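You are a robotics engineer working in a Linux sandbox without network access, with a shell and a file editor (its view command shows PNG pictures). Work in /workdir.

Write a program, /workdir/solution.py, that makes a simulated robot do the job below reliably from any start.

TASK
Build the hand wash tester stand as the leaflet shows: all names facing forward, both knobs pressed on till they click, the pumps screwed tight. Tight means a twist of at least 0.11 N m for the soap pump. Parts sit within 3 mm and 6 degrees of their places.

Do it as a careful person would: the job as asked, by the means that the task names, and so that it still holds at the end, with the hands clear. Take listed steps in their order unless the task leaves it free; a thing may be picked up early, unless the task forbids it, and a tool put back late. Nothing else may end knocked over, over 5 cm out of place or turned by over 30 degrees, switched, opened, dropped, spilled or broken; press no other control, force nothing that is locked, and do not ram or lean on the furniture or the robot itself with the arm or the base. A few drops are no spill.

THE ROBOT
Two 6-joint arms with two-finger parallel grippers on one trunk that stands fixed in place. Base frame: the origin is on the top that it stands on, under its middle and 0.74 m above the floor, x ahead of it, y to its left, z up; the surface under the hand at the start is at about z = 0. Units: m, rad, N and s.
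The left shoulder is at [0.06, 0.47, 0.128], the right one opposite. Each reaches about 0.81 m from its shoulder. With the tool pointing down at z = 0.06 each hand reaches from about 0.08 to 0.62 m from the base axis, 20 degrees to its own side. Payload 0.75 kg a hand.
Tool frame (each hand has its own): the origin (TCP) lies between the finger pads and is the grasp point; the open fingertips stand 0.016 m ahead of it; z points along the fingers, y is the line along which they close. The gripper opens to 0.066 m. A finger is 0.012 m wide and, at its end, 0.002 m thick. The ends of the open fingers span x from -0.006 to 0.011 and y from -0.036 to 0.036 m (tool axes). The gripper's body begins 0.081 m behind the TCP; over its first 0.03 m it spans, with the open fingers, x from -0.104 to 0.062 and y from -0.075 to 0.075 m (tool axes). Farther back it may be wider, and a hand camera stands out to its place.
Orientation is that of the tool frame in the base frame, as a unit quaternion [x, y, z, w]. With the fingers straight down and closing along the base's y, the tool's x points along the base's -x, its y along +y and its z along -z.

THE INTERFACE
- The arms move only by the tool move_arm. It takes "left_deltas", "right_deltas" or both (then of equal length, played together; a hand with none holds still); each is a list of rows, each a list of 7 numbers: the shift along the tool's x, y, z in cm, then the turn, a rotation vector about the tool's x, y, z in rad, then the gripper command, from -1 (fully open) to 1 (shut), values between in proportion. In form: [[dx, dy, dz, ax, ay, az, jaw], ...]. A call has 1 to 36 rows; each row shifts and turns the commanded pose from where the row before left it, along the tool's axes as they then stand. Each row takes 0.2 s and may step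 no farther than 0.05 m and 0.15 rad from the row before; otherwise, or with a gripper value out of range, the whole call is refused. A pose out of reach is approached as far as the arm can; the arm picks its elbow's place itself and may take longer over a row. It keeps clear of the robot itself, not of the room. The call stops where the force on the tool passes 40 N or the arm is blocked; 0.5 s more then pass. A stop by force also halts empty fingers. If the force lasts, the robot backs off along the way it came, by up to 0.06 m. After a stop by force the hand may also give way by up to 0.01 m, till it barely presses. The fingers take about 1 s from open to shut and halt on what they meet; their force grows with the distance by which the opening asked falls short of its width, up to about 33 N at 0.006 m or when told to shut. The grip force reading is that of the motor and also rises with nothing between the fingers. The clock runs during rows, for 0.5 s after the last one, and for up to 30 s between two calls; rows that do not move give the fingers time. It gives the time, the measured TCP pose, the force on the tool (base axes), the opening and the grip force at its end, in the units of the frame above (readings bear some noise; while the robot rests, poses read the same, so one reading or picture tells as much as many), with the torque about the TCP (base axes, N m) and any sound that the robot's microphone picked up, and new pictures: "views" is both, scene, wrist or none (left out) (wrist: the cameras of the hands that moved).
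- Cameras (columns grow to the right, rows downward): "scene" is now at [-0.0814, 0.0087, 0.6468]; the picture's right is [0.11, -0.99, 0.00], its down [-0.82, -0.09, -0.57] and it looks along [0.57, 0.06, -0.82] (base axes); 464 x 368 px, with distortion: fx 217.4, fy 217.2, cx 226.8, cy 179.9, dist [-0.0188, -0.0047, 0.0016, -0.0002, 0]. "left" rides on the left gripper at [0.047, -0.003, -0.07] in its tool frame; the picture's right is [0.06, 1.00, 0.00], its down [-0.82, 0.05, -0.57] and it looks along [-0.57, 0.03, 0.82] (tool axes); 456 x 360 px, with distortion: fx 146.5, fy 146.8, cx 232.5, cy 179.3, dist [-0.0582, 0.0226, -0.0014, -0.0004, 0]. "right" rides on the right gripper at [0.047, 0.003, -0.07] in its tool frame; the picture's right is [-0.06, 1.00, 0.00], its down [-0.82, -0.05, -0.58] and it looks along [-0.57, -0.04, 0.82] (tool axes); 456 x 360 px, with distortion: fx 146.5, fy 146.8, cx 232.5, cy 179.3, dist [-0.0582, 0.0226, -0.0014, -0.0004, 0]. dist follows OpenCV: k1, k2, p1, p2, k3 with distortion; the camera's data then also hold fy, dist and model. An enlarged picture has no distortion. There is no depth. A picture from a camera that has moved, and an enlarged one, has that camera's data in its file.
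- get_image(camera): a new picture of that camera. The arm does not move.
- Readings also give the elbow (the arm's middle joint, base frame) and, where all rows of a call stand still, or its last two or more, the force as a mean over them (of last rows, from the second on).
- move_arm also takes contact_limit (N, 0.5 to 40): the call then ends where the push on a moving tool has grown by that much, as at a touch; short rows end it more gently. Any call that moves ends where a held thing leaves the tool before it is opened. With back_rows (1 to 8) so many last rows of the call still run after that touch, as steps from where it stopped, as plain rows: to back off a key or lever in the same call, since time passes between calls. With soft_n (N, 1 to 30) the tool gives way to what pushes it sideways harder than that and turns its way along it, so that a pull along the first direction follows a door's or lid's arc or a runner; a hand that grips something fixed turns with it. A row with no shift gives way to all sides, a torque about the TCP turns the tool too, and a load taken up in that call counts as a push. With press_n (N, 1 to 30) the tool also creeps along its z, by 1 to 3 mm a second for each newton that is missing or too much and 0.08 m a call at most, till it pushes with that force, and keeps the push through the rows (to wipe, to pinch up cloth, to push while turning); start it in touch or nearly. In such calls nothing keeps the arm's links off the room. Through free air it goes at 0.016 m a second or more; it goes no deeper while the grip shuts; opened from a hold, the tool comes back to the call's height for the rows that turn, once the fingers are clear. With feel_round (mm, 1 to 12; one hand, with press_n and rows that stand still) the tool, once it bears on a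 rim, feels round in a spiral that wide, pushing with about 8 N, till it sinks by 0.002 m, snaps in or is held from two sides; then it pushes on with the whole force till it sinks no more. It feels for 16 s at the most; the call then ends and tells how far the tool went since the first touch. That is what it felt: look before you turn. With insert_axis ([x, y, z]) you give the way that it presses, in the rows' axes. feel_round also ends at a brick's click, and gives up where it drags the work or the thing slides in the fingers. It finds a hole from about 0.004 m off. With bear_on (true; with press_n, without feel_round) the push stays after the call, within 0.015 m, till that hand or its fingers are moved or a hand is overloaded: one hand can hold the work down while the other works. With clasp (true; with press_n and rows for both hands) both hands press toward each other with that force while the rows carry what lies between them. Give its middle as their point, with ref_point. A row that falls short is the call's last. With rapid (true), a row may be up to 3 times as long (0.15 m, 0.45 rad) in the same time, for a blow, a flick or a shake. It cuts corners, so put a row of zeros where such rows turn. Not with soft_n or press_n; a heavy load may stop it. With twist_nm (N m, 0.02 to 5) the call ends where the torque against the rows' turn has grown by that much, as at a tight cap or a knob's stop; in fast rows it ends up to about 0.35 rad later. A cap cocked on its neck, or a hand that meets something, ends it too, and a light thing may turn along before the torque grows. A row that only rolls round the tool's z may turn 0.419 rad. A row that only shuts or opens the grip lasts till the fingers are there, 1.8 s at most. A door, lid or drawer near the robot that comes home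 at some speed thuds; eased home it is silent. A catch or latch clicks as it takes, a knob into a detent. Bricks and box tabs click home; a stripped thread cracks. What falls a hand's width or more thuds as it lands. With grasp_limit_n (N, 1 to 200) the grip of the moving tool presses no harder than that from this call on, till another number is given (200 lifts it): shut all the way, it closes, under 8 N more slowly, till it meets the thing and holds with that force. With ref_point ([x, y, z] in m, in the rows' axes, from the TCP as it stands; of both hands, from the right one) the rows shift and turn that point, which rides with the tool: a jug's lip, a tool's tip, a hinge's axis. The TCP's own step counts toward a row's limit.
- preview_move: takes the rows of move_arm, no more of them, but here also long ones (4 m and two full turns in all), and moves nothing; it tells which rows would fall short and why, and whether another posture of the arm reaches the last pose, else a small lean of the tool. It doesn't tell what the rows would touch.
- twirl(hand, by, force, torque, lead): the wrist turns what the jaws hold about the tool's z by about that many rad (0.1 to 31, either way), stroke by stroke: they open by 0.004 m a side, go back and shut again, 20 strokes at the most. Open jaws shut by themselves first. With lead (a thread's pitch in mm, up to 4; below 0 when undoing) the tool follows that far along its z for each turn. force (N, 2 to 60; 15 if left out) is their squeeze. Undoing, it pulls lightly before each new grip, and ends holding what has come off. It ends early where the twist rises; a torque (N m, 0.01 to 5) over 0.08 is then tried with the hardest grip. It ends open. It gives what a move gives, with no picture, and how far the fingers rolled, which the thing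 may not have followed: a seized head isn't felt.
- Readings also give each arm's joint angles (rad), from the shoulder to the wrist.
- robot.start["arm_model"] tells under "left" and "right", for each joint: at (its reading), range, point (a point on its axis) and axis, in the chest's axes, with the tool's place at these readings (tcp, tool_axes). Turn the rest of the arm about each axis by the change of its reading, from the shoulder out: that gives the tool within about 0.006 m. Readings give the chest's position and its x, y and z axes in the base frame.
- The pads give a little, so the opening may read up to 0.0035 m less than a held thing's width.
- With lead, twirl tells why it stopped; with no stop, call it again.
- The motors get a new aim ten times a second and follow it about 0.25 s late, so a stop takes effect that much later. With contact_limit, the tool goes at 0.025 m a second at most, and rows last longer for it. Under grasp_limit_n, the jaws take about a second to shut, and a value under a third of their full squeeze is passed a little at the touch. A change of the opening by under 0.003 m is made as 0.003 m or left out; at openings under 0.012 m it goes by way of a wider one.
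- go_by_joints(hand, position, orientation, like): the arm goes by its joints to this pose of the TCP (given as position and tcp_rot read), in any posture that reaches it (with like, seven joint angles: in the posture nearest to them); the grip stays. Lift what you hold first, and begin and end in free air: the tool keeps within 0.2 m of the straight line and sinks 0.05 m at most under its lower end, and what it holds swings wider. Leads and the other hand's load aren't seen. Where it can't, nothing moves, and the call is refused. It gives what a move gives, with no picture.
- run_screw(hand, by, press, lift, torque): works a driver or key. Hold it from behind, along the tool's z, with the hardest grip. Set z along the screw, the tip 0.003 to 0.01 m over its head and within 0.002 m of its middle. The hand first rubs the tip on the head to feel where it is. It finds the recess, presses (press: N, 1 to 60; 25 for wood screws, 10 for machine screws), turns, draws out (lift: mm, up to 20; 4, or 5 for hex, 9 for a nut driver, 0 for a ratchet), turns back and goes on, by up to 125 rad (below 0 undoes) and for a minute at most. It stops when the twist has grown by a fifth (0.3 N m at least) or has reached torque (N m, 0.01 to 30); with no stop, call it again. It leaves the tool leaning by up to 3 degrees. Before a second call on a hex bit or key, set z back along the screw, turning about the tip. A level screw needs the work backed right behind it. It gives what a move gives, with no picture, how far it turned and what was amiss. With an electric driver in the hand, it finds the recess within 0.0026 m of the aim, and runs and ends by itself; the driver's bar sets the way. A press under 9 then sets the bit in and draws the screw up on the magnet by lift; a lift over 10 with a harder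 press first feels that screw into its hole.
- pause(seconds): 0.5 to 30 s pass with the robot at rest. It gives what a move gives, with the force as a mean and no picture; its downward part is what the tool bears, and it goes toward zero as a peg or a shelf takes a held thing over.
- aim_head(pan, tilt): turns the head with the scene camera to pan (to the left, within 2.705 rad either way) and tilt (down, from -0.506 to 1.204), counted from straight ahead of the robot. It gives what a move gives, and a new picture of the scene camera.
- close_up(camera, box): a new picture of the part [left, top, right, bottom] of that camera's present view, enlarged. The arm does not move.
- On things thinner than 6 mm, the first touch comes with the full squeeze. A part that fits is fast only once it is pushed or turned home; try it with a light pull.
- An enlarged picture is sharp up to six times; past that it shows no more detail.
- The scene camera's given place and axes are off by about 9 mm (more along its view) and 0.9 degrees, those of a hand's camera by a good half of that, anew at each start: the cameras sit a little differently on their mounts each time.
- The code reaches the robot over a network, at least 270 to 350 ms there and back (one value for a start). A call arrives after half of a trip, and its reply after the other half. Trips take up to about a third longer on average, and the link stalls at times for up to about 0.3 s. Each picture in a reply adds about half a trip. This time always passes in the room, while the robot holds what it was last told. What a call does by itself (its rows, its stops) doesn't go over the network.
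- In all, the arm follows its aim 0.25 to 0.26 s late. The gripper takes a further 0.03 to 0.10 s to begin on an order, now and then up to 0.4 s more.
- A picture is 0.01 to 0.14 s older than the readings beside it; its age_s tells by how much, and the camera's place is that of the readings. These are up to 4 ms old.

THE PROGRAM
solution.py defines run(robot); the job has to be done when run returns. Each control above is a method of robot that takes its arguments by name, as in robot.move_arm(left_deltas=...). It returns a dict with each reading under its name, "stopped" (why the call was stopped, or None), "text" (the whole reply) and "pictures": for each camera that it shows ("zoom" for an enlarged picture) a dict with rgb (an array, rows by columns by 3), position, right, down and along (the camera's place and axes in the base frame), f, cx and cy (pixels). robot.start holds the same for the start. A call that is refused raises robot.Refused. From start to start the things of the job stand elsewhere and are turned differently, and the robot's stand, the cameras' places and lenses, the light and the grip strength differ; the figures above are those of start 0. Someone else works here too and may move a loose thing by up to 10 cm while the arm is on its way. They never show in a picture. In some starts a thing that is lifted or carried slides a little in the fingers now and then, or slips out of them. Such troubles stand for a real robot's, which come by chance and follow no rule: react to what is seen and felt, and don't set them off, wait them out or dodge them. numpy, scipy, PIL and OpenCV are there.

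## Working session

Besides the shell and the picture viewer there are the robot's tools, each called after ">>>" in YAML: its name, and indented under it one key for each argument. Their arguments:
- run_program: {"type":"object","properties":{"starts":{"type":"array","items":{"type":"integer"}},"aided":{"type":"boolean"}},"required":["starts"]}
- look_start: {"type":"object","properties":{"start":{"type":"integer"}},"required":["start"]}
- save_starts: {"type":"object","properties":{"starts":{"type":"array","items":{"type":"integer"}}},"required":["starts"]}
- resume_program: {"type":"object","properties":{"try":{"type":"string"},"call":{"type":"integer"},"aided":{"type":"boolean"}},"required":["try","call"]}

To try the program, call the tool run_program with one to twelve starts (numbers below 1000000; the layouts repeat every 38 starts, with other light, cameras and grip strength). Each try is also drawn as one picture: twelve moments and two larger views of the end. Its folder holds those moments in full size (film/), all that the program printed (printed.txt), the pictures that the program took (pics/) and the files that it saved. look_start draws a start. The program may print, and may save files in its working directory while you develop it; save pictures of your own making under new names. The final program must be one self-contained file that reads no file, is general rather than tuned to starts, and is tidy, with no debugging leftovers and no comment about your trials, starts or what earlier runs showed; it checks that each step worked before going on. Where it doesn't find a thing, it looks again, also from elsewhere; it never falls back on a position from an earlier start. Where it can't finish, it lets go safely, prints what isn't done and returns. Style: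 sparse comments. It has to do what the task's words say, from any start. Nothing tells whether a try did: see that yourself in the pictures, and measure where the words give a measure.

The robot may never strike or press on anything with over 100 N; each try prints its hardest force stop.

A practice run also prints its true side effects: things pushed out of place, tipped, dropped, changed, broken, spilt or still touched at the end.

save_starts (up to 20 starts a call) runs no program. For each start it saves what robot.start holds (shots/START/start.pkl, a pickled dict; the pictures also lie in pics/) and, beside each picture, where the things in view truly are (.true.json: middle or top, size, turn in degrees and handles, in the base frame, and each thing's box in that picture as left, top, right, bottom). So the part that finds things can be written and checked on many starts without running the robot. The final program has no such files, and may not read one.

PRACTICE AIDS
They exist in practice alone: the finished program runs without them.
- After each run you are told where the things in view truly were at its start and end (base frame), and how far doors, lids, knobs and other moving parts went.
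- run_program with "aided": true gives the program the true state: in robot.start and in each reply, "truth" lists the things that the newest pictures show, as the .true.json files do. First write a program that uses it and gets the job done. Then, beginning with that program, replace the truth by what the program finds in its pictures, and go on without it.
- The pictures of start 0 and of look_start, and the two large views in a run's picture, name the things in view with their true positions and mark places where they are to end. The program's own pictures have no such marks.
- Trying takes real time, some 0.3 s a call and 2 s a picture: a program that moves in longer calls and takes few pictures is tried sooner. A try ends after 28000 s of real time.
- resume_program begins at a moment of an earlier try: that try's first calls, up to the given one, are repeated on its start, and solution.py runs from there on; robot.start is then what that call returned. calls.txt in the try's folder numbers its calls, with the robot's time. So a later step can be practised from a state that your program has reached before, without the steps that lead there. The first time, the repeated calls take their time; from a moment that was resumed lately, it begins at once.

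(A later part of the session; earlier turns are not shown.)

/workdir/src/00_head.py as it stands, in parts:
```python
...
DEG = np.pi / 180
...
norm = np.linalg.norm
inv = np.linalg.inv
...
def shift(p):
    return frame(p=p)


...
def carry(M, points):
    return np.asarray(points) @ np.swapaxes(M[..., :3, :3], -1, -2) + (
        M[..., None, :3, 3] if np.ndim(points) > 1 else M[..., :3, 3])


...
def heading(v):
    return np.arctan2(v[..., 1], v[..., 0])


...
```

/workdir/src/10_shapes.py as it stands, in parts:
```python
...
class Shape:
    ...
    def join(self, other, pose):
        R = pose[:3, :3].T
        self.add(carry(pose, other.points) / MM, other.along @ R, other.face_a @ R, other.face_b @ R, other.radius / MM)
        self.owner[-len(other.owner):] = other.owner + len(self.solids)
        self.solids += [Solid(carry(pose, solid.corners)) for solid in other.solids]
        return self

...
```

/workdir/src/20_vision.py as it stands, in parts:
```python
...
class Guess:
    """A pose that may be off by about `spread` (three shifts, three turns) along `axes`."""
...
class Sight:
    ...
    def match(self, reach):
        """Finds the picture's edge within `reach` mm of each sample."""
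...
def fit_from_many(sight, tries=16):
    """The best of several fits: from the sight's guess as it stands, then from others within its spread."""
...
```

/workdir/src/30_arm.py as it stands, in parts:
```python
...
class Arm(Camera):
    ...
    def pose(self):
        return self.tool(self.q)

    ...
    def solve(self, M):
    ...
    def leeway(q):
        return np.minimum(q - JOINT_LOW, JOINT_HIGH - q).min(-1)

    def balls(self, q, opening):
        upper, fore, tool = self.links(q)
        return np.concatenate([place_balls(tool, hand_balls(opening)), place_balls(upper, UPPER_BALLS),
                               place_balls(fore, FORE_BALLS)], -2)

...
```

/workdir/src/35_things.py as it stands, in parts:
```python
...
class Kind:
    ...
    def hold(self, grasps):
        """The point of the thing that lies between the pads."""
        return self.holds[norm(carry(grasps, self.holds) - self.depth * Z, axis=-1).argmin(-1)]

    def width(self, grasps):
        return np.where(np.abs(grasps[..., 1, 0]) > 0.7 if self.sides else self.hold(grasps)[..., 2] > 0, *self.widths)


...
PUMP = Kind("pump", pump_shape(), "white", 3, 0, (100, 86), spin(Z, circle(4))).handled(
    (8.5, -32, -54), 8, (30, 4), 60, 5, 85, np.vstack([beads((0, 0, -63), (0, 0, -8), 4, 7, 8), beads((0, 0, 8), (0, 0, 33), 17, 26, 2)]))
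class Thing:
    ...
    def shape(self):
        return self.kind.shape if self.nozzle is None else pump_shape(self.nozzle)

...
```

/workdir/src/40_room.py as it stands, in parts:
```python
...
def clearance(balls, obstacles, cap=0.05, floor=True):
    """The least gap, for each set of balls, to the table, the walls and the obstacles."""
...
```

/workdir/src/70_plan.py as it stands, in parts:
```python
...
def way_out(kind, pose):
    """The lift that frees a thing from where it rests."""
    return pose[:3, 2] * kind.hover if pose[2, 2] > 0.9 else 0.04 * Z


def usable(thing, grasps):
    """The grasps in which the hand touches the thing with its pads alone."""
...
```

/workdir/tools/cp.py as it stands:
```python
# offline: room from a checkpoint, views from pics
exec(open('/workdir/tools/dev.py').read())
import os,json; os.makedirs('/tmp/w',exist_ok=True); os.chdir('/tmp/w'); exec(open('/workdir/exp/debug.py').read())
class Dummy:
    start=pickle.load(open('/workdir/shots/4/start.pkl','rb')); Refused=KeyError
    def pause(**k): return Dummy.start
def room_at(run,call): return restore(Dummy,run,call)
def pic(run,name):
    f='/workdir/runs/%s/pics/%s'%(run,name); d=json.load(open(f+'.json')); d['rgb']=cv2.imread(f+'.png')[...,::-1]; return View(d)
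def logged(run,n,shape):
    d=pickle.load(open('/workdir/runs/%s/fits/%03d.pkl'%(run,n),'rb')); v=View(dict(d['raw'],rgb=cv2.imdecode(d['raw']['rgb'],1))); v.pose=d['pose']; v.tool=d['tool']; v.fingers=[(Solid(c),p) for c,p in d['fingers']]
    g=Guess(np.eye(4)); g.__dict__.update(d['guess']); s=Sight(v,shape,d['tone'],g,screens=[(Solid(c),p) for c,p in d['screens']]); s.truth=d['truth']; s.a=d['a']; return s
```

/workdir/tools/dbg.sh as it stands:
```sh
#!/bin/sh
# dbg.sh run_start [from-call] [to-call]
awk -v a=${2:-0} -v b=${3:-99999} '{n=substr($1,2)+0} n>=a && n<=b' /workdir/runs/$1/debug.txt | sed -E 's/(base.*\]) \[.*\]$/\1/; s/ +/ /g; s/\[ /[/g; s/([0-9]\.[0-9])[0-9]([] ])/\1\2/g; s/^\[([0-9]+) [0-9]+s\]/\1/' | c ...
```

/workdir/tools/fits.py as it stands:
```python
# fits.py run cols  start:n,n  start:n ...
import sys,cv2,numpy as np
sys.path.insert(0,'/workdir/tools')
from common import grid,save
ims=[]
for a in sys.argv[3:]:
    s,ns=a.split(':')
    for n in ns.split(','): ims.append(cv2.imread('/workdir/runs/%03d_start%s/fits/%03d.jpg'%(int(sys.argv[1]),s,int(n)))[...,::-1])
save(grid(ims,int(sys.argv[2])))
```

View /workdir/view/a.png

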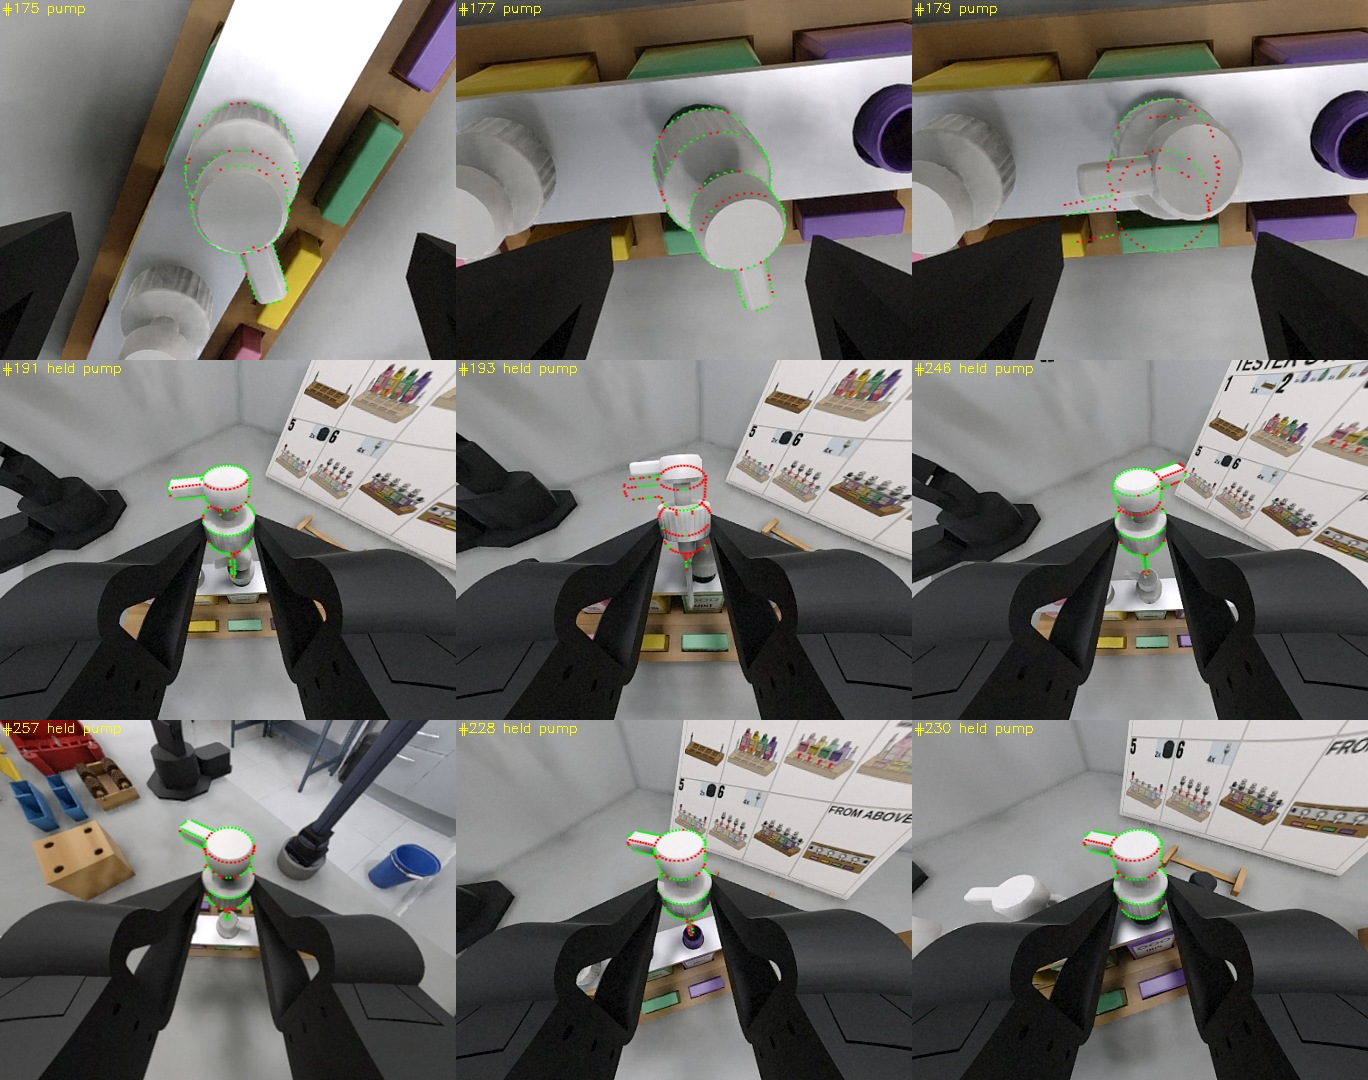

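```bash
cd /workdir
python - <<'E'
import glob,re
for f in sorted(glob.glob('/workdir/runs/02[2-6]_start*/debug.txt')):
    out=[];last=None
    for l in open(f):
        l=l.replace('[',' ').replace(']',' '); w=l.split()
        if 'turned' in w: last='T%.1f z%.1f r%.1f'%(float(w[-4]),float(w[-1]),(float(w[-2])**2+float(w[-3])**2)**.5)
        if 'felt' in w: last='I z%.1f'%float(w[-5])
        if len(w)==12 and w[3]=='pump' and last:
            t=(float(w[-2])**2+float(w[-3])**2)**.5
            out.append('%s->%s%.0f%s'%(last,'**' if t>5 else '',t,' y%.0f'%float(w[-1]) if last[0]=='T' else '')); last=None
    if out: print(f.split('/')[3],' | '.join(out))
E
```

```text
Traceback (most recent call last):
  File "<stdin>", line 6, in <module>
ValueError: could not convert string to float: '1)'
```

```bash
cd /workdir; grep -h "held pump" runs/02[36]_start*/debug.txt | awk '{printf "%.2f ",$5}'; echo; grep -B4 -A1 "FAILED green tile\|FAILED bar" runs/026_start2/debug.txt runs/026_start6/debug.txt runs/026_start7/debug.txt -h | cut -c1-150 | sed -E 's/ +/ /g'
```

```text
0.66 0.79 0.79 0.70 0.87 0.89 0.82 0.77 0.86 0.83 0.78 0.82 0.88 0.78 0.83 0.78 0.79 0.83 0.79 0.81 0.93 0.61 0.66 0.65 0.88 0.86 0.88 0.74 0.84 0.86 0.64 0.63 0.63 0.68 0.74 0.79 0.87 0.70 0.69 0.44 0.70 0.53 0.58 0.81 0.82 0.80 0.78 0.82 0.61 0.79 0.74 0.69 0.66 0.68 0.69 0.73 0.76 0.81 0.86 0.79 0.75 0.70 0.76 0.85 0.17 0.15 0.20 0.27 0.31 0.28 0.24 0.24 0.26 0.22 0.31 0.82 0.81 0.90 0.70 0.78 0.75 0.73 0.06 0.06 0.55 0.64 0.69 0.59 0.72 0.67 0.88 0.84 0.82 0.68 0.71 0.82 0.89 0.87 0.71 0.88 0.84 0.73 0.83 0.81 0.82 0.77 0.83 0.64 0.72 0.91 0.32 0.29 0.25 0.81 0.72 0.66 0.69 0.70 0.70 0.76 0.76 0.82 0.69 0.78 0.87 0.74 0.71 0.87 0.76 0.81 0.73 0.69 0.78 0.45 0.74 0.68 0.46 0.67 0.78 0.59 0.78 0.80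 0.82 0.85 0.85 
[240 626s]#102 held green tile 1.0 43 [-0.48 0.13 -0.39 -0.04 0. 0.05]
[240 626s] insert 0.03 [-0. -0. -1.]
[242 630s]#103 held green tile 0.682 30 [ -1.44 0. 1.07 0.04 -18.55 -0.07]
[242 630s]#104 base 0.862 237 [-0.61 -0.41 -0.77 0.12 0.15 -0.12] [0.09 0.1 0.19 0.09 0.15 0.06]
[242 630s] FAILED green tile the green tile has slid in the fingers
[251 645s]#105 base 0.855 438 [ 0.76 0.51 -0.61 -0.16 -0.19 -0.02] [0.54 0.21 0.83 0.29 0.33 0.24]
[251 645s] CHECKPOINT 251
[251 645s] insert 0.03 [ 0.32 -0. -0.95]
[253 649s]#106 held green tile 1.0 43 [ 1.88 0.03 -1.62 0.01 17.15 -0.1 ]
[253 649s]#107 base 0.775 210 [-0.14 -0.16 -0.55 0.21 -0.16 0.07] [0.11 0.09 0.13 0.08 0.18 0.09]
[253 649s] FAILED green tile the green tile has slid in the fingers
[262 664s]#108 base 0.867 444 [ 0.08 -0.05 1.76 -0.16 0.19 0.04] [0.54 0.21 0.84 0.29 0.33 0.24]
--
[210 572s]#94 held green tile 1.0 44 [-1.12 0.1 0.01 -0.01 -0.09 -0. ]
[210 572s] insert 0.03 [-0. -0. -1.]
[213 582s]#95 held green tile 0.651 28 [ -1.01 0. 1.03 0.1 -11.71 -0.17]
[213 582s]#96 base 0.826 209 [-0.28 0.16 -0.94 0.14 0.25 0.12] [0.09 0.11 0.2 0.09 0.15 0.07]
[213 582s] FAILED green tile the green tile has slid in the fingers
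[221 601s]#97 base 0.855 429 [ 0.43 0.64 -1.03 -0.13 -0.26 -0.12] [0.64 0.26 0.93 0.32 0.36 0.29]
--
[298 793s] >> move_arm {'press_n': 10, 'feel_round': 6} the right: [0.0002, 0.0007, -0.0059] | stopped in row 3 (right hand): SANK.
[299 794s] felt [ 1.46 1.24 16.85 1.7 -0.76 0.61] 39.6
[301 796s]#137 held bar 0.943 182 [ 0.25 0.01 -0.86 0.08 -8.82 0.28]
[301 796s]#138 base 0.829 107 [ 0.1 0.37 0.54 0.09 -0.01 -0.02] [0.32 0.41 0.7 0.31 0.38 0.21]
[301 796s] FAILED bar the bar has slid in the fingers
[309 810s]#139 base 0.908 482 [ 0.89 -1.03 1.56 -0.29 0.25 0.15] [0.62 0.24 0.91 0.31 0.35 0.27]
--
[310 808s]#144 base 0.71 71 [-0.48 0.74 -0.74 0.06 -0.05 -0.06] [0.43 0.45 0.96 0.35 0.38 0.26]
[311 812s] before [-0.33 -0.57 22.05 0.99 -0.65 0.03]
[312 818s] >> move_arm {'press_n': 10, 'feel_round': 8} the right: [-0.0003, -0.0008, -0.0134] | stopped in row 3 (right hand): SANK.
[313 819s] felt [-0.76 -1.96 8.68 -0.95 -0.12 -0.26] 39.5
[314 822s] FAILED bar the bar won't go in
[320 830s]#145 base 0.851 474 [ 1.12 3.62 1.34 -0.03 0.17 -0.61] [0.61 0.23 0.89 0.3 0.34 0.26]
[320 830s] CHECKPOINT 320
[320 830s] insert 0.0 [ 0. 0.12 -0.99]
[322 834s]#146 held bar 0.893 150 [-0.04 0.04 -0.7 0.23 -5.05 -0.14]
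[322 834s]#147 base 0.711 69 [-0.66 0.84 -0.06 0.03 -0.15 0.57] [0.43 0.51 0.99 0.36 0.38 0.26]
[322 834s] FAILED bar the right hand can't go straight there
[328 843s]#148 base 0.846 474 [ 0.95 3.12 1.32 -0.01 0.18 -0.55] [0.61 0.24 0.9 0.3 0.34 0.26]
```

```bash
cd /workdir; python - <<'E'
import glob,re
for f in sorted(glob.glob('/workdir/runs/02[3-6]_start*/debug.txt')):
    out=[];last=None
    for l in open(f):
        l=l.replace('[',' ').replace(']',' '); w=l.split()
        if 'turned' in w: last='T%.1f z%.1f r%.1f'%(float(w[-4]),float(w[-1]),(float(w[-2])**2+float(w[-3])**2)**.5)
        if 'felt' in w: last='I z%.1f'%float(w[-5])
        if len(w)==12 and w[3]=='pump' and last:
            t=(float(w[-2])**2+float(w[-3])**2)**.5
            out.append('%s->%s%.0f%s'%(last,'**' if t>5 else '',t,' y%.0f'%float(w[-1]) if last[0]=='T' else '')); last=None
    if out: print(f.split('/')[3],' | '.join(out))
E
tools/dbg.sh 026_start7 285 345 | grep -v "base\|CHECK" | cut -c1-150; python tools/fits.py 26 3 2:102,103 6:95,137 7:143,146
```

```text
023_start0 I z-1.3->1 | T1.9 z6.2 r1.4->**15 y9 | T0.0 z3.0 r1.0->4 y22 | T3.6 z1.4 r0.8->0 y15 | T1.9 z4.3 r2.2->0 y2 | I z-0.2->1 | T1.6 z5.2 r2.4->0 y-0 | I z-1.5->0 | T2.2 z11.5 r3.7->**14 y-6 | T0.0 z2.6 r1.4->0 y2
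023_start1 I z-0.8->0 | T2.1 z7.4 r1.2->**15 y-0 | T0.0 z1.8 r0.7->0 y-8 | I z-1.0->1 | T1.9 z5.1 r1.4->1 y1 | I z-0.6->1 | T1.6 z1.9 r2.1->1 y1 | I z-0.3->0 | T1.8 z8.6 r1.4->**16 y-32 | T0.6 z4.2 r0.4->0 y-21 | T0.4 z4.6 r0.6->**14 y-1 | T0.0 z3.1 r0.6->0 y-4
023_start14 I z0.4->0 | T4.2 z2.9 r1.9->1 y-2 | T1.2 z6.7 r2.3->**9 y41 | T4.4 z0.6 r0.9->0 y18 | T0.8 z3.1 r1.2->0 y0 | I z-2.0->1 | T3.8 z1.6 r2.2->1 y-0 | T1.0 z2.5 r2.1->1 y-1 | I z-4.1->3 | T3.7 z0.7 r1.6->0 y2 | T1.0 z4.8 r0.7->0 y-3 | I z-1.6->0 | T3.8 z5.2 r1.3->0 y-2
023_start7 I z0.1->1 | T0.8 z6.7 r0.8->0 y62 | T4.5 z1.0 r1.3->0 y-4 | T0.8 z2.8 r1.8->1 y-1 | I z-3.3->1 | T1.2 z4.0 r1.2->0 y-0 | I z-0.4->1 | T1.3 z4.2 r1.1->0 y-1
023_start9 I z-0.1->0 | T4.6 z5.1 r2.2->0 y-33 | T1.0 z4.8 r1.9->0 y-3 | I z-0.4->0 | T5.7 z5.5 r3.3->1 y-179 | T3.4 z8.3 r2.1->0 y-13 | T0.2 z2.3 r0.2->0 y-0 | I z-0.3->2 | T4.5 z5.3 r3.5->**14 y-0 | T0.0 z2.4 r0.4->1 y37 | T5.6 z4.5 r0.9->0 y-4 | I z-1.6->1 | T5.0 z4.8 r2.6->0 y-20 | T0.3 z5.4 r1.7->1 y15 | T5.9 z4.9 r2.0->0 y11
026_start0 I z-1.2->0 | T1.9 z4.3 r1.7->0 y2 | I z0.1->1 | T0.9 z5.6 r2.1->**15 y1 | T0.0 z2.5 r0.6->2 y-91 | I z-1.8->0 | T2.4 z0.4 r0.4->0 y0
026_start11 I z-0.8->1 | T1.6 z4.6 r1.2->0 y-1 | I z0.4->0 | T0.8 z3.6 r1.6->0 y1 | I z-2.6->1 | T2.1 z5.1 r1.9->0 y-0 | I z-2.8->0 | T2.1 z13.0 r2.1->1 y49 | T5.4 z5.4 r2.0->**13 y3 | T0.0 z2.6 r0.5->0 y-11
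026_start16 I z-2.0->0 | T1.3 z5.5 r2.9->1 y-18 | T0.3 z2.8 r0.5->0 y-1 | I z-1.5->0 | T1.9 z5.7 r1.6->1 y-37 | T0.6 z3.5 r1.6->0 y-0 | I z-1.2->1 | T1.6 z6.1 r0.8->0 y-16 | T0.3 z6.4 r1.8->**15 y-4 | T0.0 z3.0 r0.2->1 y-6 | T0.2 z5.4 r0.8->**15 y3
026_start2 I z-3.3->0 | T1.6 z3.9 r0.5->0 y1 | I z3.2->**18 | I z-2.9->1 | T1.5 z1.4 r0.8->0 y-3 | I z-0.0->0 | T1.5 z5.9 r1.5->**14 y-1 | T0.0 z2.7 r1.0->0 y-6
026_start6 I z-0.9->1 | T2.2 z6.0 r2.4->0 y-19 | T0.3 z3.4 r1.4->0 y-2 | I z-1.8->1 | T1.6 z4.7 r1.5->0 y0 | I z-2.8->1 | T3.4 z0.6 r1.9->0 y-3 | T2.2 z5.5 r1.0->0 y17 | T3.9 z0.5 r1.7->0 y-3 | T2.2 z8.4 r0.4->1 y2
026_start7 I z-2.5->0 | T0.8 z2.8 r2.0->0 y1 | I z-0.6->1 | T1.2 z2.9 r1.9->0 y-10 | T0.2 z2.1 r0.8->1 y-1 | I z-1.0->3 | T4.7 z5.9 r1.1->0 y3 | I z-1.6->0 | T2.0 z5.9 r2.2->1 y-2
285 take bar right [0.4 -0.0 0.0] [-0.0 0.1 -0.9]
287#131 measure bar 0.985 0.802 [-0.4 -0.0 0.2 0.1 -0.0 0.1]
289 at grasp [0.0 -1.1 0.8 -0.2 -0.0 0.1]
290 gripped bar 39.5 23.6
292#132 held bar 0.848 139 [-0.2 0.3 -0.7 0.0 -0.1 0.1 ]
292 insert 0.0 [0. 0.1 -0.9]
294#133 held bar 0.879 145 [-0.0 0.0 -0.0 0. -0.0 0.0]
296#135 held bar 0.897 148 [-0.0 -0.0 -0.0 0. -0.0 0.0]
297 before [0.1 -0.2 21.1 0.8 -0.4 0.1]
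298 >> move_arm {'press_n': 10, 'feel_round': 6} the right: [-0.0012, -0.0015, -0.012] | stopped in row 3 (right hand): SANK.
299 felt [-1. -1.7 9.4 2.5 -1.0 -0.2] 39.5
301#137 held bar 0.909 149 [0.0 -0.0 -0.2 0.1 -1.8 -0.0]
303#139 held bar 0.883 144 [0.0 0.0 -0.1 0.0 0.0 0.0]
304 before [-0.5 0.4 21.4 0.9 -0.5 0.2]
305 >> move_arm {'press_n': 10, 'feel_round': 7} the right: [-0.0005, -0.0017, -0.0131] | stopped in row 3 (right hand): SANK.
306 felt [-0.9 -0.8 8.7 2.1 -0.6 0. ] 39.5
308#141 held bar 0.779 127 [0.2 0.0 -0.5 -0. -0.4 0.0]
310#143 held bar 0.841 138 [-0.1 -0.0 -0.1 0.0 -0.5 -0.0]
311 before [-0.3 -0.5 22.0 0.9 -0.6 0.0]
312 >> move_arm {'press_n': 10, 'feel_round': 8} the right: [-0.0003, -0.0008, -0.0134] | stopped in row 3 (right hand): SANK.
313 felt [-0.7 -1.9 8.6 -0.9 -0.1 -0.2] 39.5
314 FAILED bar the bar won't go in
320 insert 0.0 [0. 0.1 -0.9]
322#146 held bar 0.893 150 [-0.0 0.0 -0.7 0.2 -5.0 -0.1]
322 FAILED bar the right hand can't go straight there
328 detour -5.154 9
328 stage [0.1 0.0 0. ]
330#149 held bar 0.942 161 [0.0 -0.0 6.8 -0.3 0.0 0.0]
336#150 measure bar 0.976 0.794 [0.3 1.7 0.7 0.1 0.1 -0.0]
339#152 measure bar 0.672 1.0 [0.2 0.4 -0.3 -0.2 -0.1 -0.1]
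339 take bar right [0.1 0.0 0. ] [-0.0 0.1 -0.9]
341#153 measure bar 0.966 0.796 [-0.5 -0.4 0.6 0.2 0.2 0.2 ]
343 at grasp [-0.1 -0.2 0.9 0.1 0.0 0.0]
344 gripped bar 39.5 23.6
```

View /workdir/view/a.png

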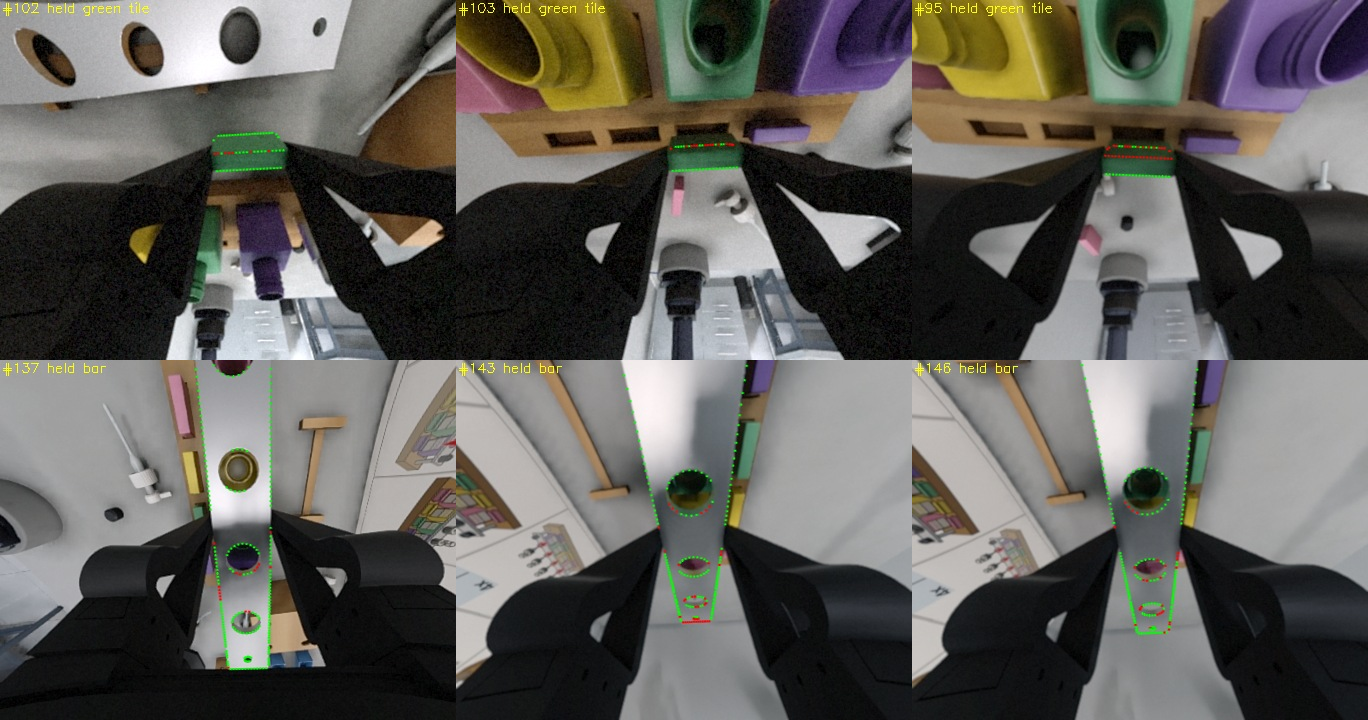

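```bash
cd /workdir
python - <<'E'
import glob,re,math
for f in sorted(glob.glob('/workdir/runs/02[3-6]_start*/debug.txt')):
    out=[];a=None;first=None;L=[l.replace('[',' ').replace(']',' ').split() for l in open(f)]
    ang=None
    for i,w in enumerate(L):
        if len(w)>2 and w[2]=='collar':
            ang=float(w[-2]); w0=float(w[-1])
            if w0==0: first=ang
            cur=ang
        if len(w)>2 and w[2]=='rolled': cur-=float(w[3]); wound=float(w[4]); lastroll=float(w[3])
        if len(w)==12 and w[3]=='pump' and first is not None and 'lastroll' in dir() and lastroll is not None and abs(lastroll)<.3 and wound>11:
            fin=(math.degrees(cur)+float(w[-1])+180)%360-180
            out.append('%.0f>%.0f (%.0f)'%(math.degrees(first),fin,fin-math.degrees(first))); first=None; lastroll=None
    print(f.split('/')[3],' | '.join(out))
E
tools/dbg.sh 026_start11 395 470 | grep "collar\|rolled\|turned\| pump [01]"
```

```text
023_start0 10>4 (-6) | 8>15 (7) | 4>-1 (-5)
023_start1 0>-15 (-15) | 9>16 (7) | 9>1 (-8) | 3>5 (3)
023_start14 8>-3 (-11) | 7>-0 (-7) | 5>-8 (-13) | 6>72 (67)
023_start2 
023_start7 7>-6 (-13) | 8>-3 (-11) | 7>18 (11)
023_start9 5>-8 (-13) | 8>-6 (-14) | 4>1 (-3) | 12>14 (2)
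024_start2 
025_start2 
026_start0 10>6 (-4) | 8>2 (-6)
026_start11 7>-6 (-13) | 9>-11 (-20) | 8>13 (5) | 0>3 (3)
026_start16 7>-1 (-8) | 8>-1 (-9) | 11>0 (-11)
026_start19 
026_start2 9>2 (-7) | 5>1 (-4) | 1>6 (5)
026_start3 
026_start6 6>-5 (-11) | 8>13 (5) | 10>9 (-1)
026_start7 9>4 (-5) | 7>-2 (-9) | 11>17 (6) | 6>8 (2)
396#168 pump 0.894 0.939 [-1.1 -0.2 -0.5 -0.1 -0.1 -1.2]
400 collar 29.0 [0.5 -0.8 -0.4] 0.118 0.0
403 rolled 4.264 4.264 [0.9 -2.0 -0.6] 0.02
407#170 pump 0.908 0.971 [0.9 -0.1 0.1 0.1 0.0 0.8]
412 collar 29.3 [-0.3 0.4 1.7 ] 2.153 4.248
415 rolled 5.868 10.116 [0.3 -1.3 0.8] 0.01
419#172 pump 0.879 0.882 [1.1 -0.0 0.1 0.1 0.0 0.2]
423 collar 29.0 [2.1 1.0 0.5] 2.571 10.113
425 rolled 2.1 12.253 [1.3 -1.2 -0.5] -0.02
427 rolled 0.517 12.7 [1.1 -0.5 -0.3 ] -0.05
429 rolled 0.056 12.826 [1.5 -1.4 -0.3] 0.01
433#174 pump 0.862 0.855 [0.8 -0.0 -0.9 0.3 -0.1 1.7 ]
437#176 measure pump 0.875 1.0 [1.0 0.7 -1.0 0.4 -1.9 0.9]
442#177 held pump 0.593 86 [-0.0 -0.3 -0.1 -0.0 -0.0 0.0]
444#178 held pump 0.7 103 [-0.9 0.0 0.2 -0.0 0.0 0.1]
446#180 held pump 0.6 61 [-0.0 0.0 0.1 -0.0 0. 0.0]
456#184 pump 0.909 0.9 [0.3 0.0 -0.7 -0.1 0.2 3.7 ]
460 collar 28.8 [1.7 -0.3 1.4] -0.634 0.0
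463 turned 0.773 [1.1 1.1 3.6 ]
469#186 pump 0.908 0.929 [0.2 -0.1 -1.4 -0.2 0.0 1.0]
```

```bash
cd /workdir
cat > /tmp/p.py <<'E'
exec(open('/workdir/tools/cp.py').read())
import re
def why(run,sel):
  cps=sorted(int(re.findall(r'cp_(\d+)',f)[0]) for f in glob.glob('/workdir/runs/%s/cp_*'%run))
  room=room_at(run,cps[-2]); t=[t for t in room.things if t.name==sel and not t.placed][0]
  print('=====',run)
  for o in room.things[:3]+[t]: print(o.name,o.pose[:3,3]*1000,o.pose[:3,2],round(heading(o.pose[:3,0])/DEG),o.nozzle,o.crooked)
  g=usable(t,t.kind.grasps); 
  tools=t.pose@inv(g); ok=(abs(tools[:,2,1])<.75)&(tools[:,2,2]<0.05); w=t.kind.width(g)[ok]; tools=tools[ok]; h=t.kind.hold(g)[ok,2]
  for arm in room.arms:
    q=arm.solve(tools); lee=arm.leeway(q); lee2=arm.leeway(arm.solve(tools@shift(-t.kind.standoff*Z))); lee3=arm.leeway(arm.solve(shift(way_out(t.kind,t.pose))@tools))
    b=np.array([arm.balls(a,x+.008) for a,x in zip(q,w)])*[1,1,1,1.15]
    gaps={o.name:clearance(b,[(s,o.pose) for s in o.shape.solids],.012,False) for o in room.things if o.pose is not None and o is not t}
    gaps['floor']=clearance(b,[],.012)
    G=np.array(list(gaps.values())); 
    for k in np.argsort(-G.min(0)-.05*np.minimum(lee,.1))[:4]:
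      if lee[k]>-.1: print(arm.name,h[k],tools[k][:3,2],tools[k][:3,0],'lee %.2f %.2f %.2f'%(lee[k],lee2[k],lee3[k]),{n:round(float(v[k])*1000,1) for n,v in gaps.items() if v[k]<.008})
  return room,t
why('026_start19','pink bottle'); why('026_start16','pump'); why('026_start6','pump')
E
python /tmp/p.py; grep -h "pink bottle" runs/026_start19/debug.txt | head -8| cut -c1-160; grep -h "measure pump\|take pump\|FAILED pump" runs/026_start16/debug.txt | head -22| cut -c1-130
```

```text
===== 026_start19
base [315.15  57.15   0.45] [0. 0. 1.] -84 None False
leaflet [497.82  54.89   0.  ] [0. 0. 1.] 0 None False
pump holder [ 380.42 -185.22    3.11] [-0.   -0.01  1.  ] 2 None False
pink bottle [643.27 339.5    1.22] [ 0. -0.  1.] 87 None False
left 0.056 [-0.04 -0.64 -0.77] [-0.04 -0.77  0.64] lee 0.11 -0.20 -0.09 {}
left 0.056 [-0.04 -0.64 -0.77] [-0.04 -0.77  0.64] lee 0.11 -0.20 -0.14 {}
left 0.056 [-0.04 -0.64 -0.77] [ 0.04  0.77 -0.64] lee 0.11 -0.20 -0.20 {}
left 0.056 [-0.04 -0.64 -0.77] [ 0.04  0.77 -0.64] lee 0.11 -0.20 -0.14 {}
===== 026_start16
base [307.01  37.43   0.11] [0. 0. 1.] -94 None False
leaflet [502.3  14.1   0. ] [0. 0. 1.] 0 None False
pump holder [ 387.02 -260.76    2.51] [0. 0. 1.] 0 None False
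pump [372.19 102.28  17.3 ] [ 0.26 -0.95 -0.15] 16 2.9670597283903604 False
left 0.0085 [-0.68 -0.26 -0.68] [ 0.39 -0.92 -0.03] lee 0.25 0.17 0.31 {'base': -1.2, 'floor': 0.1}
left 0.0085 [-0.68 -0.26 -0.68] [-0.39  0.92  0.03] lee 0.23 0.13 0.28 {'base': -1.3, 'leaflet': 3.8, 'floor': 0.2}
left 0.0085 [-0.61 -0.42 -0.67] [ 0.5  -0.86  0.09] lee 0.37 0.37 0.43 {'base': -1.6, 'floor': -0.0}
left 0.0085 [-0.61 -0.42 -0.67] [-0.5   0.86 -0.09] lee 0.35 0.34 0.41 {'base': -1.7, 'floor': -0.1}
right 0.0085 [-0.41  0.77 -0.49] [-0.09 -0.57 -0.82] lee 0.13 0.24 0.19 {'base': -8.5, 'bar rest': -0.9, 'bar': 3.1, 'yellow bottle': 4.5, 'green bottle': 1.1, 'floor': 1.5}
right 0.0085 [-0.42  0.65 -0.63] [-0.01 -0.7  -0.72] lee 0.07 0.18 0.12 {'base': -8.1, 'bar': 3.5, 'yellow bottle': 4.4, 'green bottle': 5.4, 'floor': 5.8}
right 0.0085 [-0.41  0.77 -0.49] [-0.09 -0.57 -0.82] lee 0.12 0.23 0.19 {'base': -10.2, 'bar rest': -0.8, 'bar': 1.3, 'pink bottle': 7.6, 'yellow bottle': 2.8, 'green bottle': -0.5, 'pump': 6.3, 'floor': -0.3}
right 0.0085 [-0.42  0.65 -0.63] [-0.01 -0.7  -0.72] lee 0.06 0.17 0.11 {'base': -9.7, 'bar': 1.8, 'pink bottle': 7.7, 'yellow bottle': 2.7, 'green bottle': 2.8, 'pump': 7.7, 'floor': 3.7}
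===== 026_start6
base [318.56 -25.23   0.15] [ 0. -0.  1.] -95 None False
leaflet [521.21 -35.2    0.  ] [0. 0. 1.] 0 None False
pump holder [ 380.08 -258.55    2.08] [ 0. -0.  1.] 1 None False
pump [ 310.28 -301.72   17.96] [-0.15 -0.97 -0.19] -9 1.3962634015954636 False
right -0.032 [ 0.74  0.19 -0.65] [-0.02 -0.95 -0.3 ] lee 0.16 0.10 0.20 {'pump holder': 0.6}
right -0.032 [ 0.74  0.19 -0.65] [0.02 0.95 0.3 ] lee 0.14 0.08 0.18 {'pump holder': 0.6}
right -0.032 [ 0.72  0.02 -0.69] [-0.15 -0.97 -0.19] lee 0.28 0.26 0.32 {'pump holder': 0.2}
right -0.032 [ 0.72  0.02 -0.69] [0.15 0.97 0.19] lee 0.26 0.24 0.30 {'pump holder': 0.1}
[57 121s] spot pink bottle [(0.87, 0.93), (0.64, 0.45), (0.64, 0.47), (0.51, 0.04), (0.5, 0.43), (0.46, 0.27), (0.38, 0.29), (0.38, 0.43)]
[58 121s]#15 measure pink bottle 0.872 1.0 [-0.11 -0.03  0.05 -0.02 -0.03 -0.25]
[149 414s]#67 measure pink bottle 0.992 1.0 [-1.43  1.28  1.28  0.26 -0.11 -1.63]
[151 420s]#68 measure pink bottle 0.981 0.918 [ 0.94  0.73 -0.69 -0.4   0.39 -1.11]
[151 420s] take pink bottle left [0.64 0.34 0.05] [ 0.94 -0.07 -0.34]
[154 431s]#69 measure pink bottle 0.874 1.0 [ 0.65 -1.12  1.16  0.09 -0.11  0.77]
[154 431s] FAILED pink bottle the pink bottle needs another grasp
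[160 445s] FAILED pink bottle no hand can move the pink bottle
[57 119s]#13 measure pump holder 0.905 1.0 [-0.12  0.29  0.58 -0.02  0.05 -0.1 ]
[69 119s]#25 measure pump 0.66 1.0 [-0.13  0.24  0.15  0.3  -0.4  -0.31]
[70 119s]#26 measure pump 0.732 1.0 [-0.32  0.36  0.43 -0.5  -0.7  -0.07]
[71 119s]#27 measure pump 0.58 0.776 [-0.16  0.22  0.13 -0.58  0.22  0.15]
[73 228s]#28 measure pump 0.86 1.0 [-2.78  0.53 -0.65 -2.4  -9.04  1.59]
[75 232s]#29 measure pump 0.91 1.0 [-1.18 -2.42 -2.03  0.83 -0.57  0.36]
[78 236s]#30 measure pump 0.678 0.78 [ 1.22 -0.11  0.2  -0.88  0.95  0.52]
[80 252s]#31 measure pump 0.496 0.752 [-3.24  0.18  0.02  1.35  0.11  3.41]
[86 274s]#32 measure pump 0.625 1.0 [-0.25 -1.15 -0.87  0.96  1.65  1.01]
[89 293s]#33 measure pump 0.551 0.727 [-1.07 -1.73 -1.01 -4.21 -3.04  1.55]
[350 916s] take pump right [ 0.2  -0.33  0.02] [-0.24 -0.74 -0.63]
[352 924s]#159 measure pump 0.873 1.0 [-0.16  0.07 -0.23 -1.43  3.97 -0.25]
[442 1174s] take pump right [ 0.12 -0.04  0.02] [-0.58  0.31 -0.76]
[444 1184s]#179 measure pump 0.847 1.0 [-0.7   1.58  0.65  2.31  0.25 -0.32]
[529 1413s] take pump right [ 0.52 -0.28  0.02] [ 0.27  0.59 -0.76]
[531 1420s]#199 measure pump 0.896 1.0 [ 0.3   0.88 -0.18  0.53 -2.14 -0.14]
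[642 1688s] take pump left [0.17 0.51 0.02] [-0.45 -0.13 -0.88]
[644 1698s]#223 measure pump 0.463 0.598 [ 5.97  8.96  1.    3.64  1.74 -5.19]
[644 1698s] FAILED pump the pump isn't where it was
[659 1745s]#225 measure pump 0.469 0.839 [-1.37 -0.91 -1.35 -0.48  3.04 -0.67]
[663 1763s]#226 measure pump 0.683 0.462 [ 3.41 -1.96  2.9  -1.17 -0.21  0.57]
[666 1786s]#227 measure pump 0.327 0.275 [ 1.24 -4.16 -3.06  2.35  0.31  1.33]
```

```bash
cd /workdir; grep -h "spot pump" runs/026_start16/debug.txt | head -5| cut -c1-150; python tools/fits.py 26 3 16:25,27,31,32,33 19:67
```

```text
[56 119s] spot pump holder [(0.73, 0.88), (0.43, 0.48), (0.38, 0.28), (0.38, 0.89), (0.36, 0.16), (0.3, 0.89), (0.29, 0.16), (0.27, 0.06)]
[68 119s] spot pump [(0.65, 0.75), (0.55, 0.75), (0.54, 0.37), (0.51, 0.72), (0.46, 0.34), (0.46, 0.71), (0.46, 0.37), (0.43, 0.28)]
[69 119s] spot pump [(0.55, 0.75), (0.54, 0.37), (0.51, 0.72), (0.46, 0.34), (0.46, 0.71), (0.46, 0.37), (0.43, 0.28), (0.43, 0.44)]
[70 119s] spot pump [(0.54, 0.37), (0.51, 0.72), (0.46, 0.34), (0.46, 0.71), (0.46, 0.37), (0.43, 0.28), (0.43, 0.44), (0.42, 0.32)]
[71 119s] spot pump [(0.54, 0.37), (0.46, 0.34), (0.46, 0.37), (0.43, 0.28), (0.43, 0.44), (0.42, 0.32), (0.42, 0.22), (0.41, 0.44)]
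```

View /workdir/view/a.png

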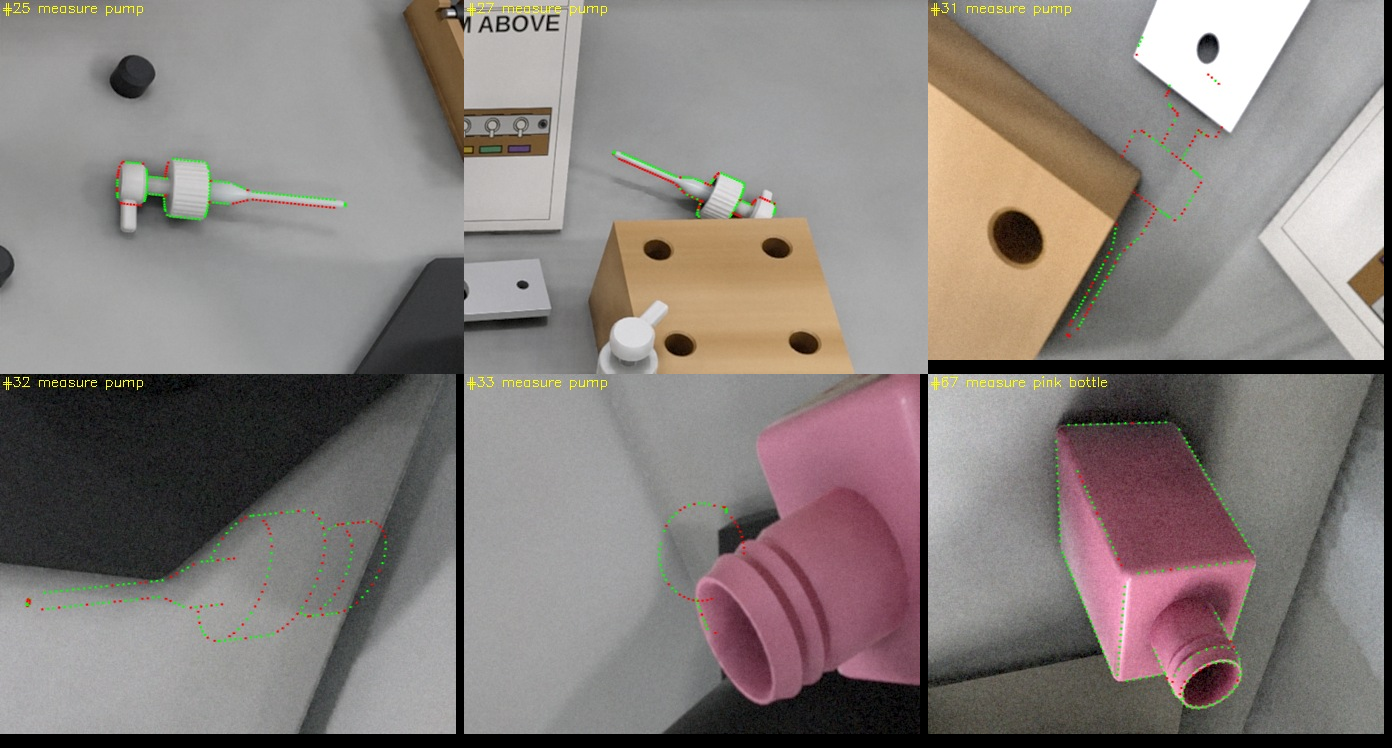

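```bash
cd /workdir
cat > tools/ds.py <<'E'
# offline evaluation of logged fits: python tools/ds.py
exec(open('/workdir/tools/cp.py').read())
import re
def entries(pattern,runs='02[3-9]'):
    for f in sorted(glob.glob('/workdir/runs/%s_start*/debug.txt'%runs)):
        for l in open(f):
            m=re.match(r'\[\d+ \d+s\]#(\d+) '+pattern,l)
            if m: yield f.split('/')[3],int(m.group(1))
def is_true(s,word,mid,tol=.022):
    c=carry(s.thing.pose,mid); return any(word in t['name'] and norm(np.array(t['centre'])-c)<tol for t in s.truth)
def show(v): return ' '.join('%d'%(100*x) for x in np.percentile(v,[0,2,10,25,50,75,90,98,100]))+' n=%d'%len(v)
def regrade(s,tries=1):
    g=s.thing; s.thing=Guess(g.pose,(0,)*6,g.pivot); s.thing.spread=g.spread
    s=fit_from_many(s,tries); return s,s.share*min(s.cover/.5,s.count/20,1)
if __name__=='__main__':
    T,F=[],[]
    for run,n in entries('measure pump [01]'):
        s=logged(run,n,PUMP.shape); t=is_true(s,'pump',PUMP.middle)
        if t and s.a[2]<.5: continue
        s,q=regrade(s,1 if t else 4); (T if t else F).append((round(float(q),2),run[1:3]+'/'+run[9:],n))
    print('true',show([x[0] for x in T]),sorted(T)[:8]); print('false',show([x[0] for x in F]),sorted(F)[-8:])
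E
time python tools/ds.py
```

```text
true 55 64 69 73 82 86 90 94 96 n=124 [(0.55, '26/16', 27), (0.6, '23/0', 25), (0.64, '26/6', 25), (0.64, '26/6', 27), (0.65, '23/7', 146), (0.66, '26/0', 249), (0.66, '26/16', 25), (0.66, '26/6', 30)]
false 17 30 37 44 51 55 60 64 72 n=102 [(0.62, '23/2', 27), (0.62, '26/0', 314), (0.63, '26/0', 187), (0.63, '26/0', 262), (0.64, '26/0', 302), (0.65, '26/0', 307), (0.66, '26/16', 226), (0.72, '26/19', 28)]
real	0m14.834s
user	0m14.599s
sys	0m0.364s
```

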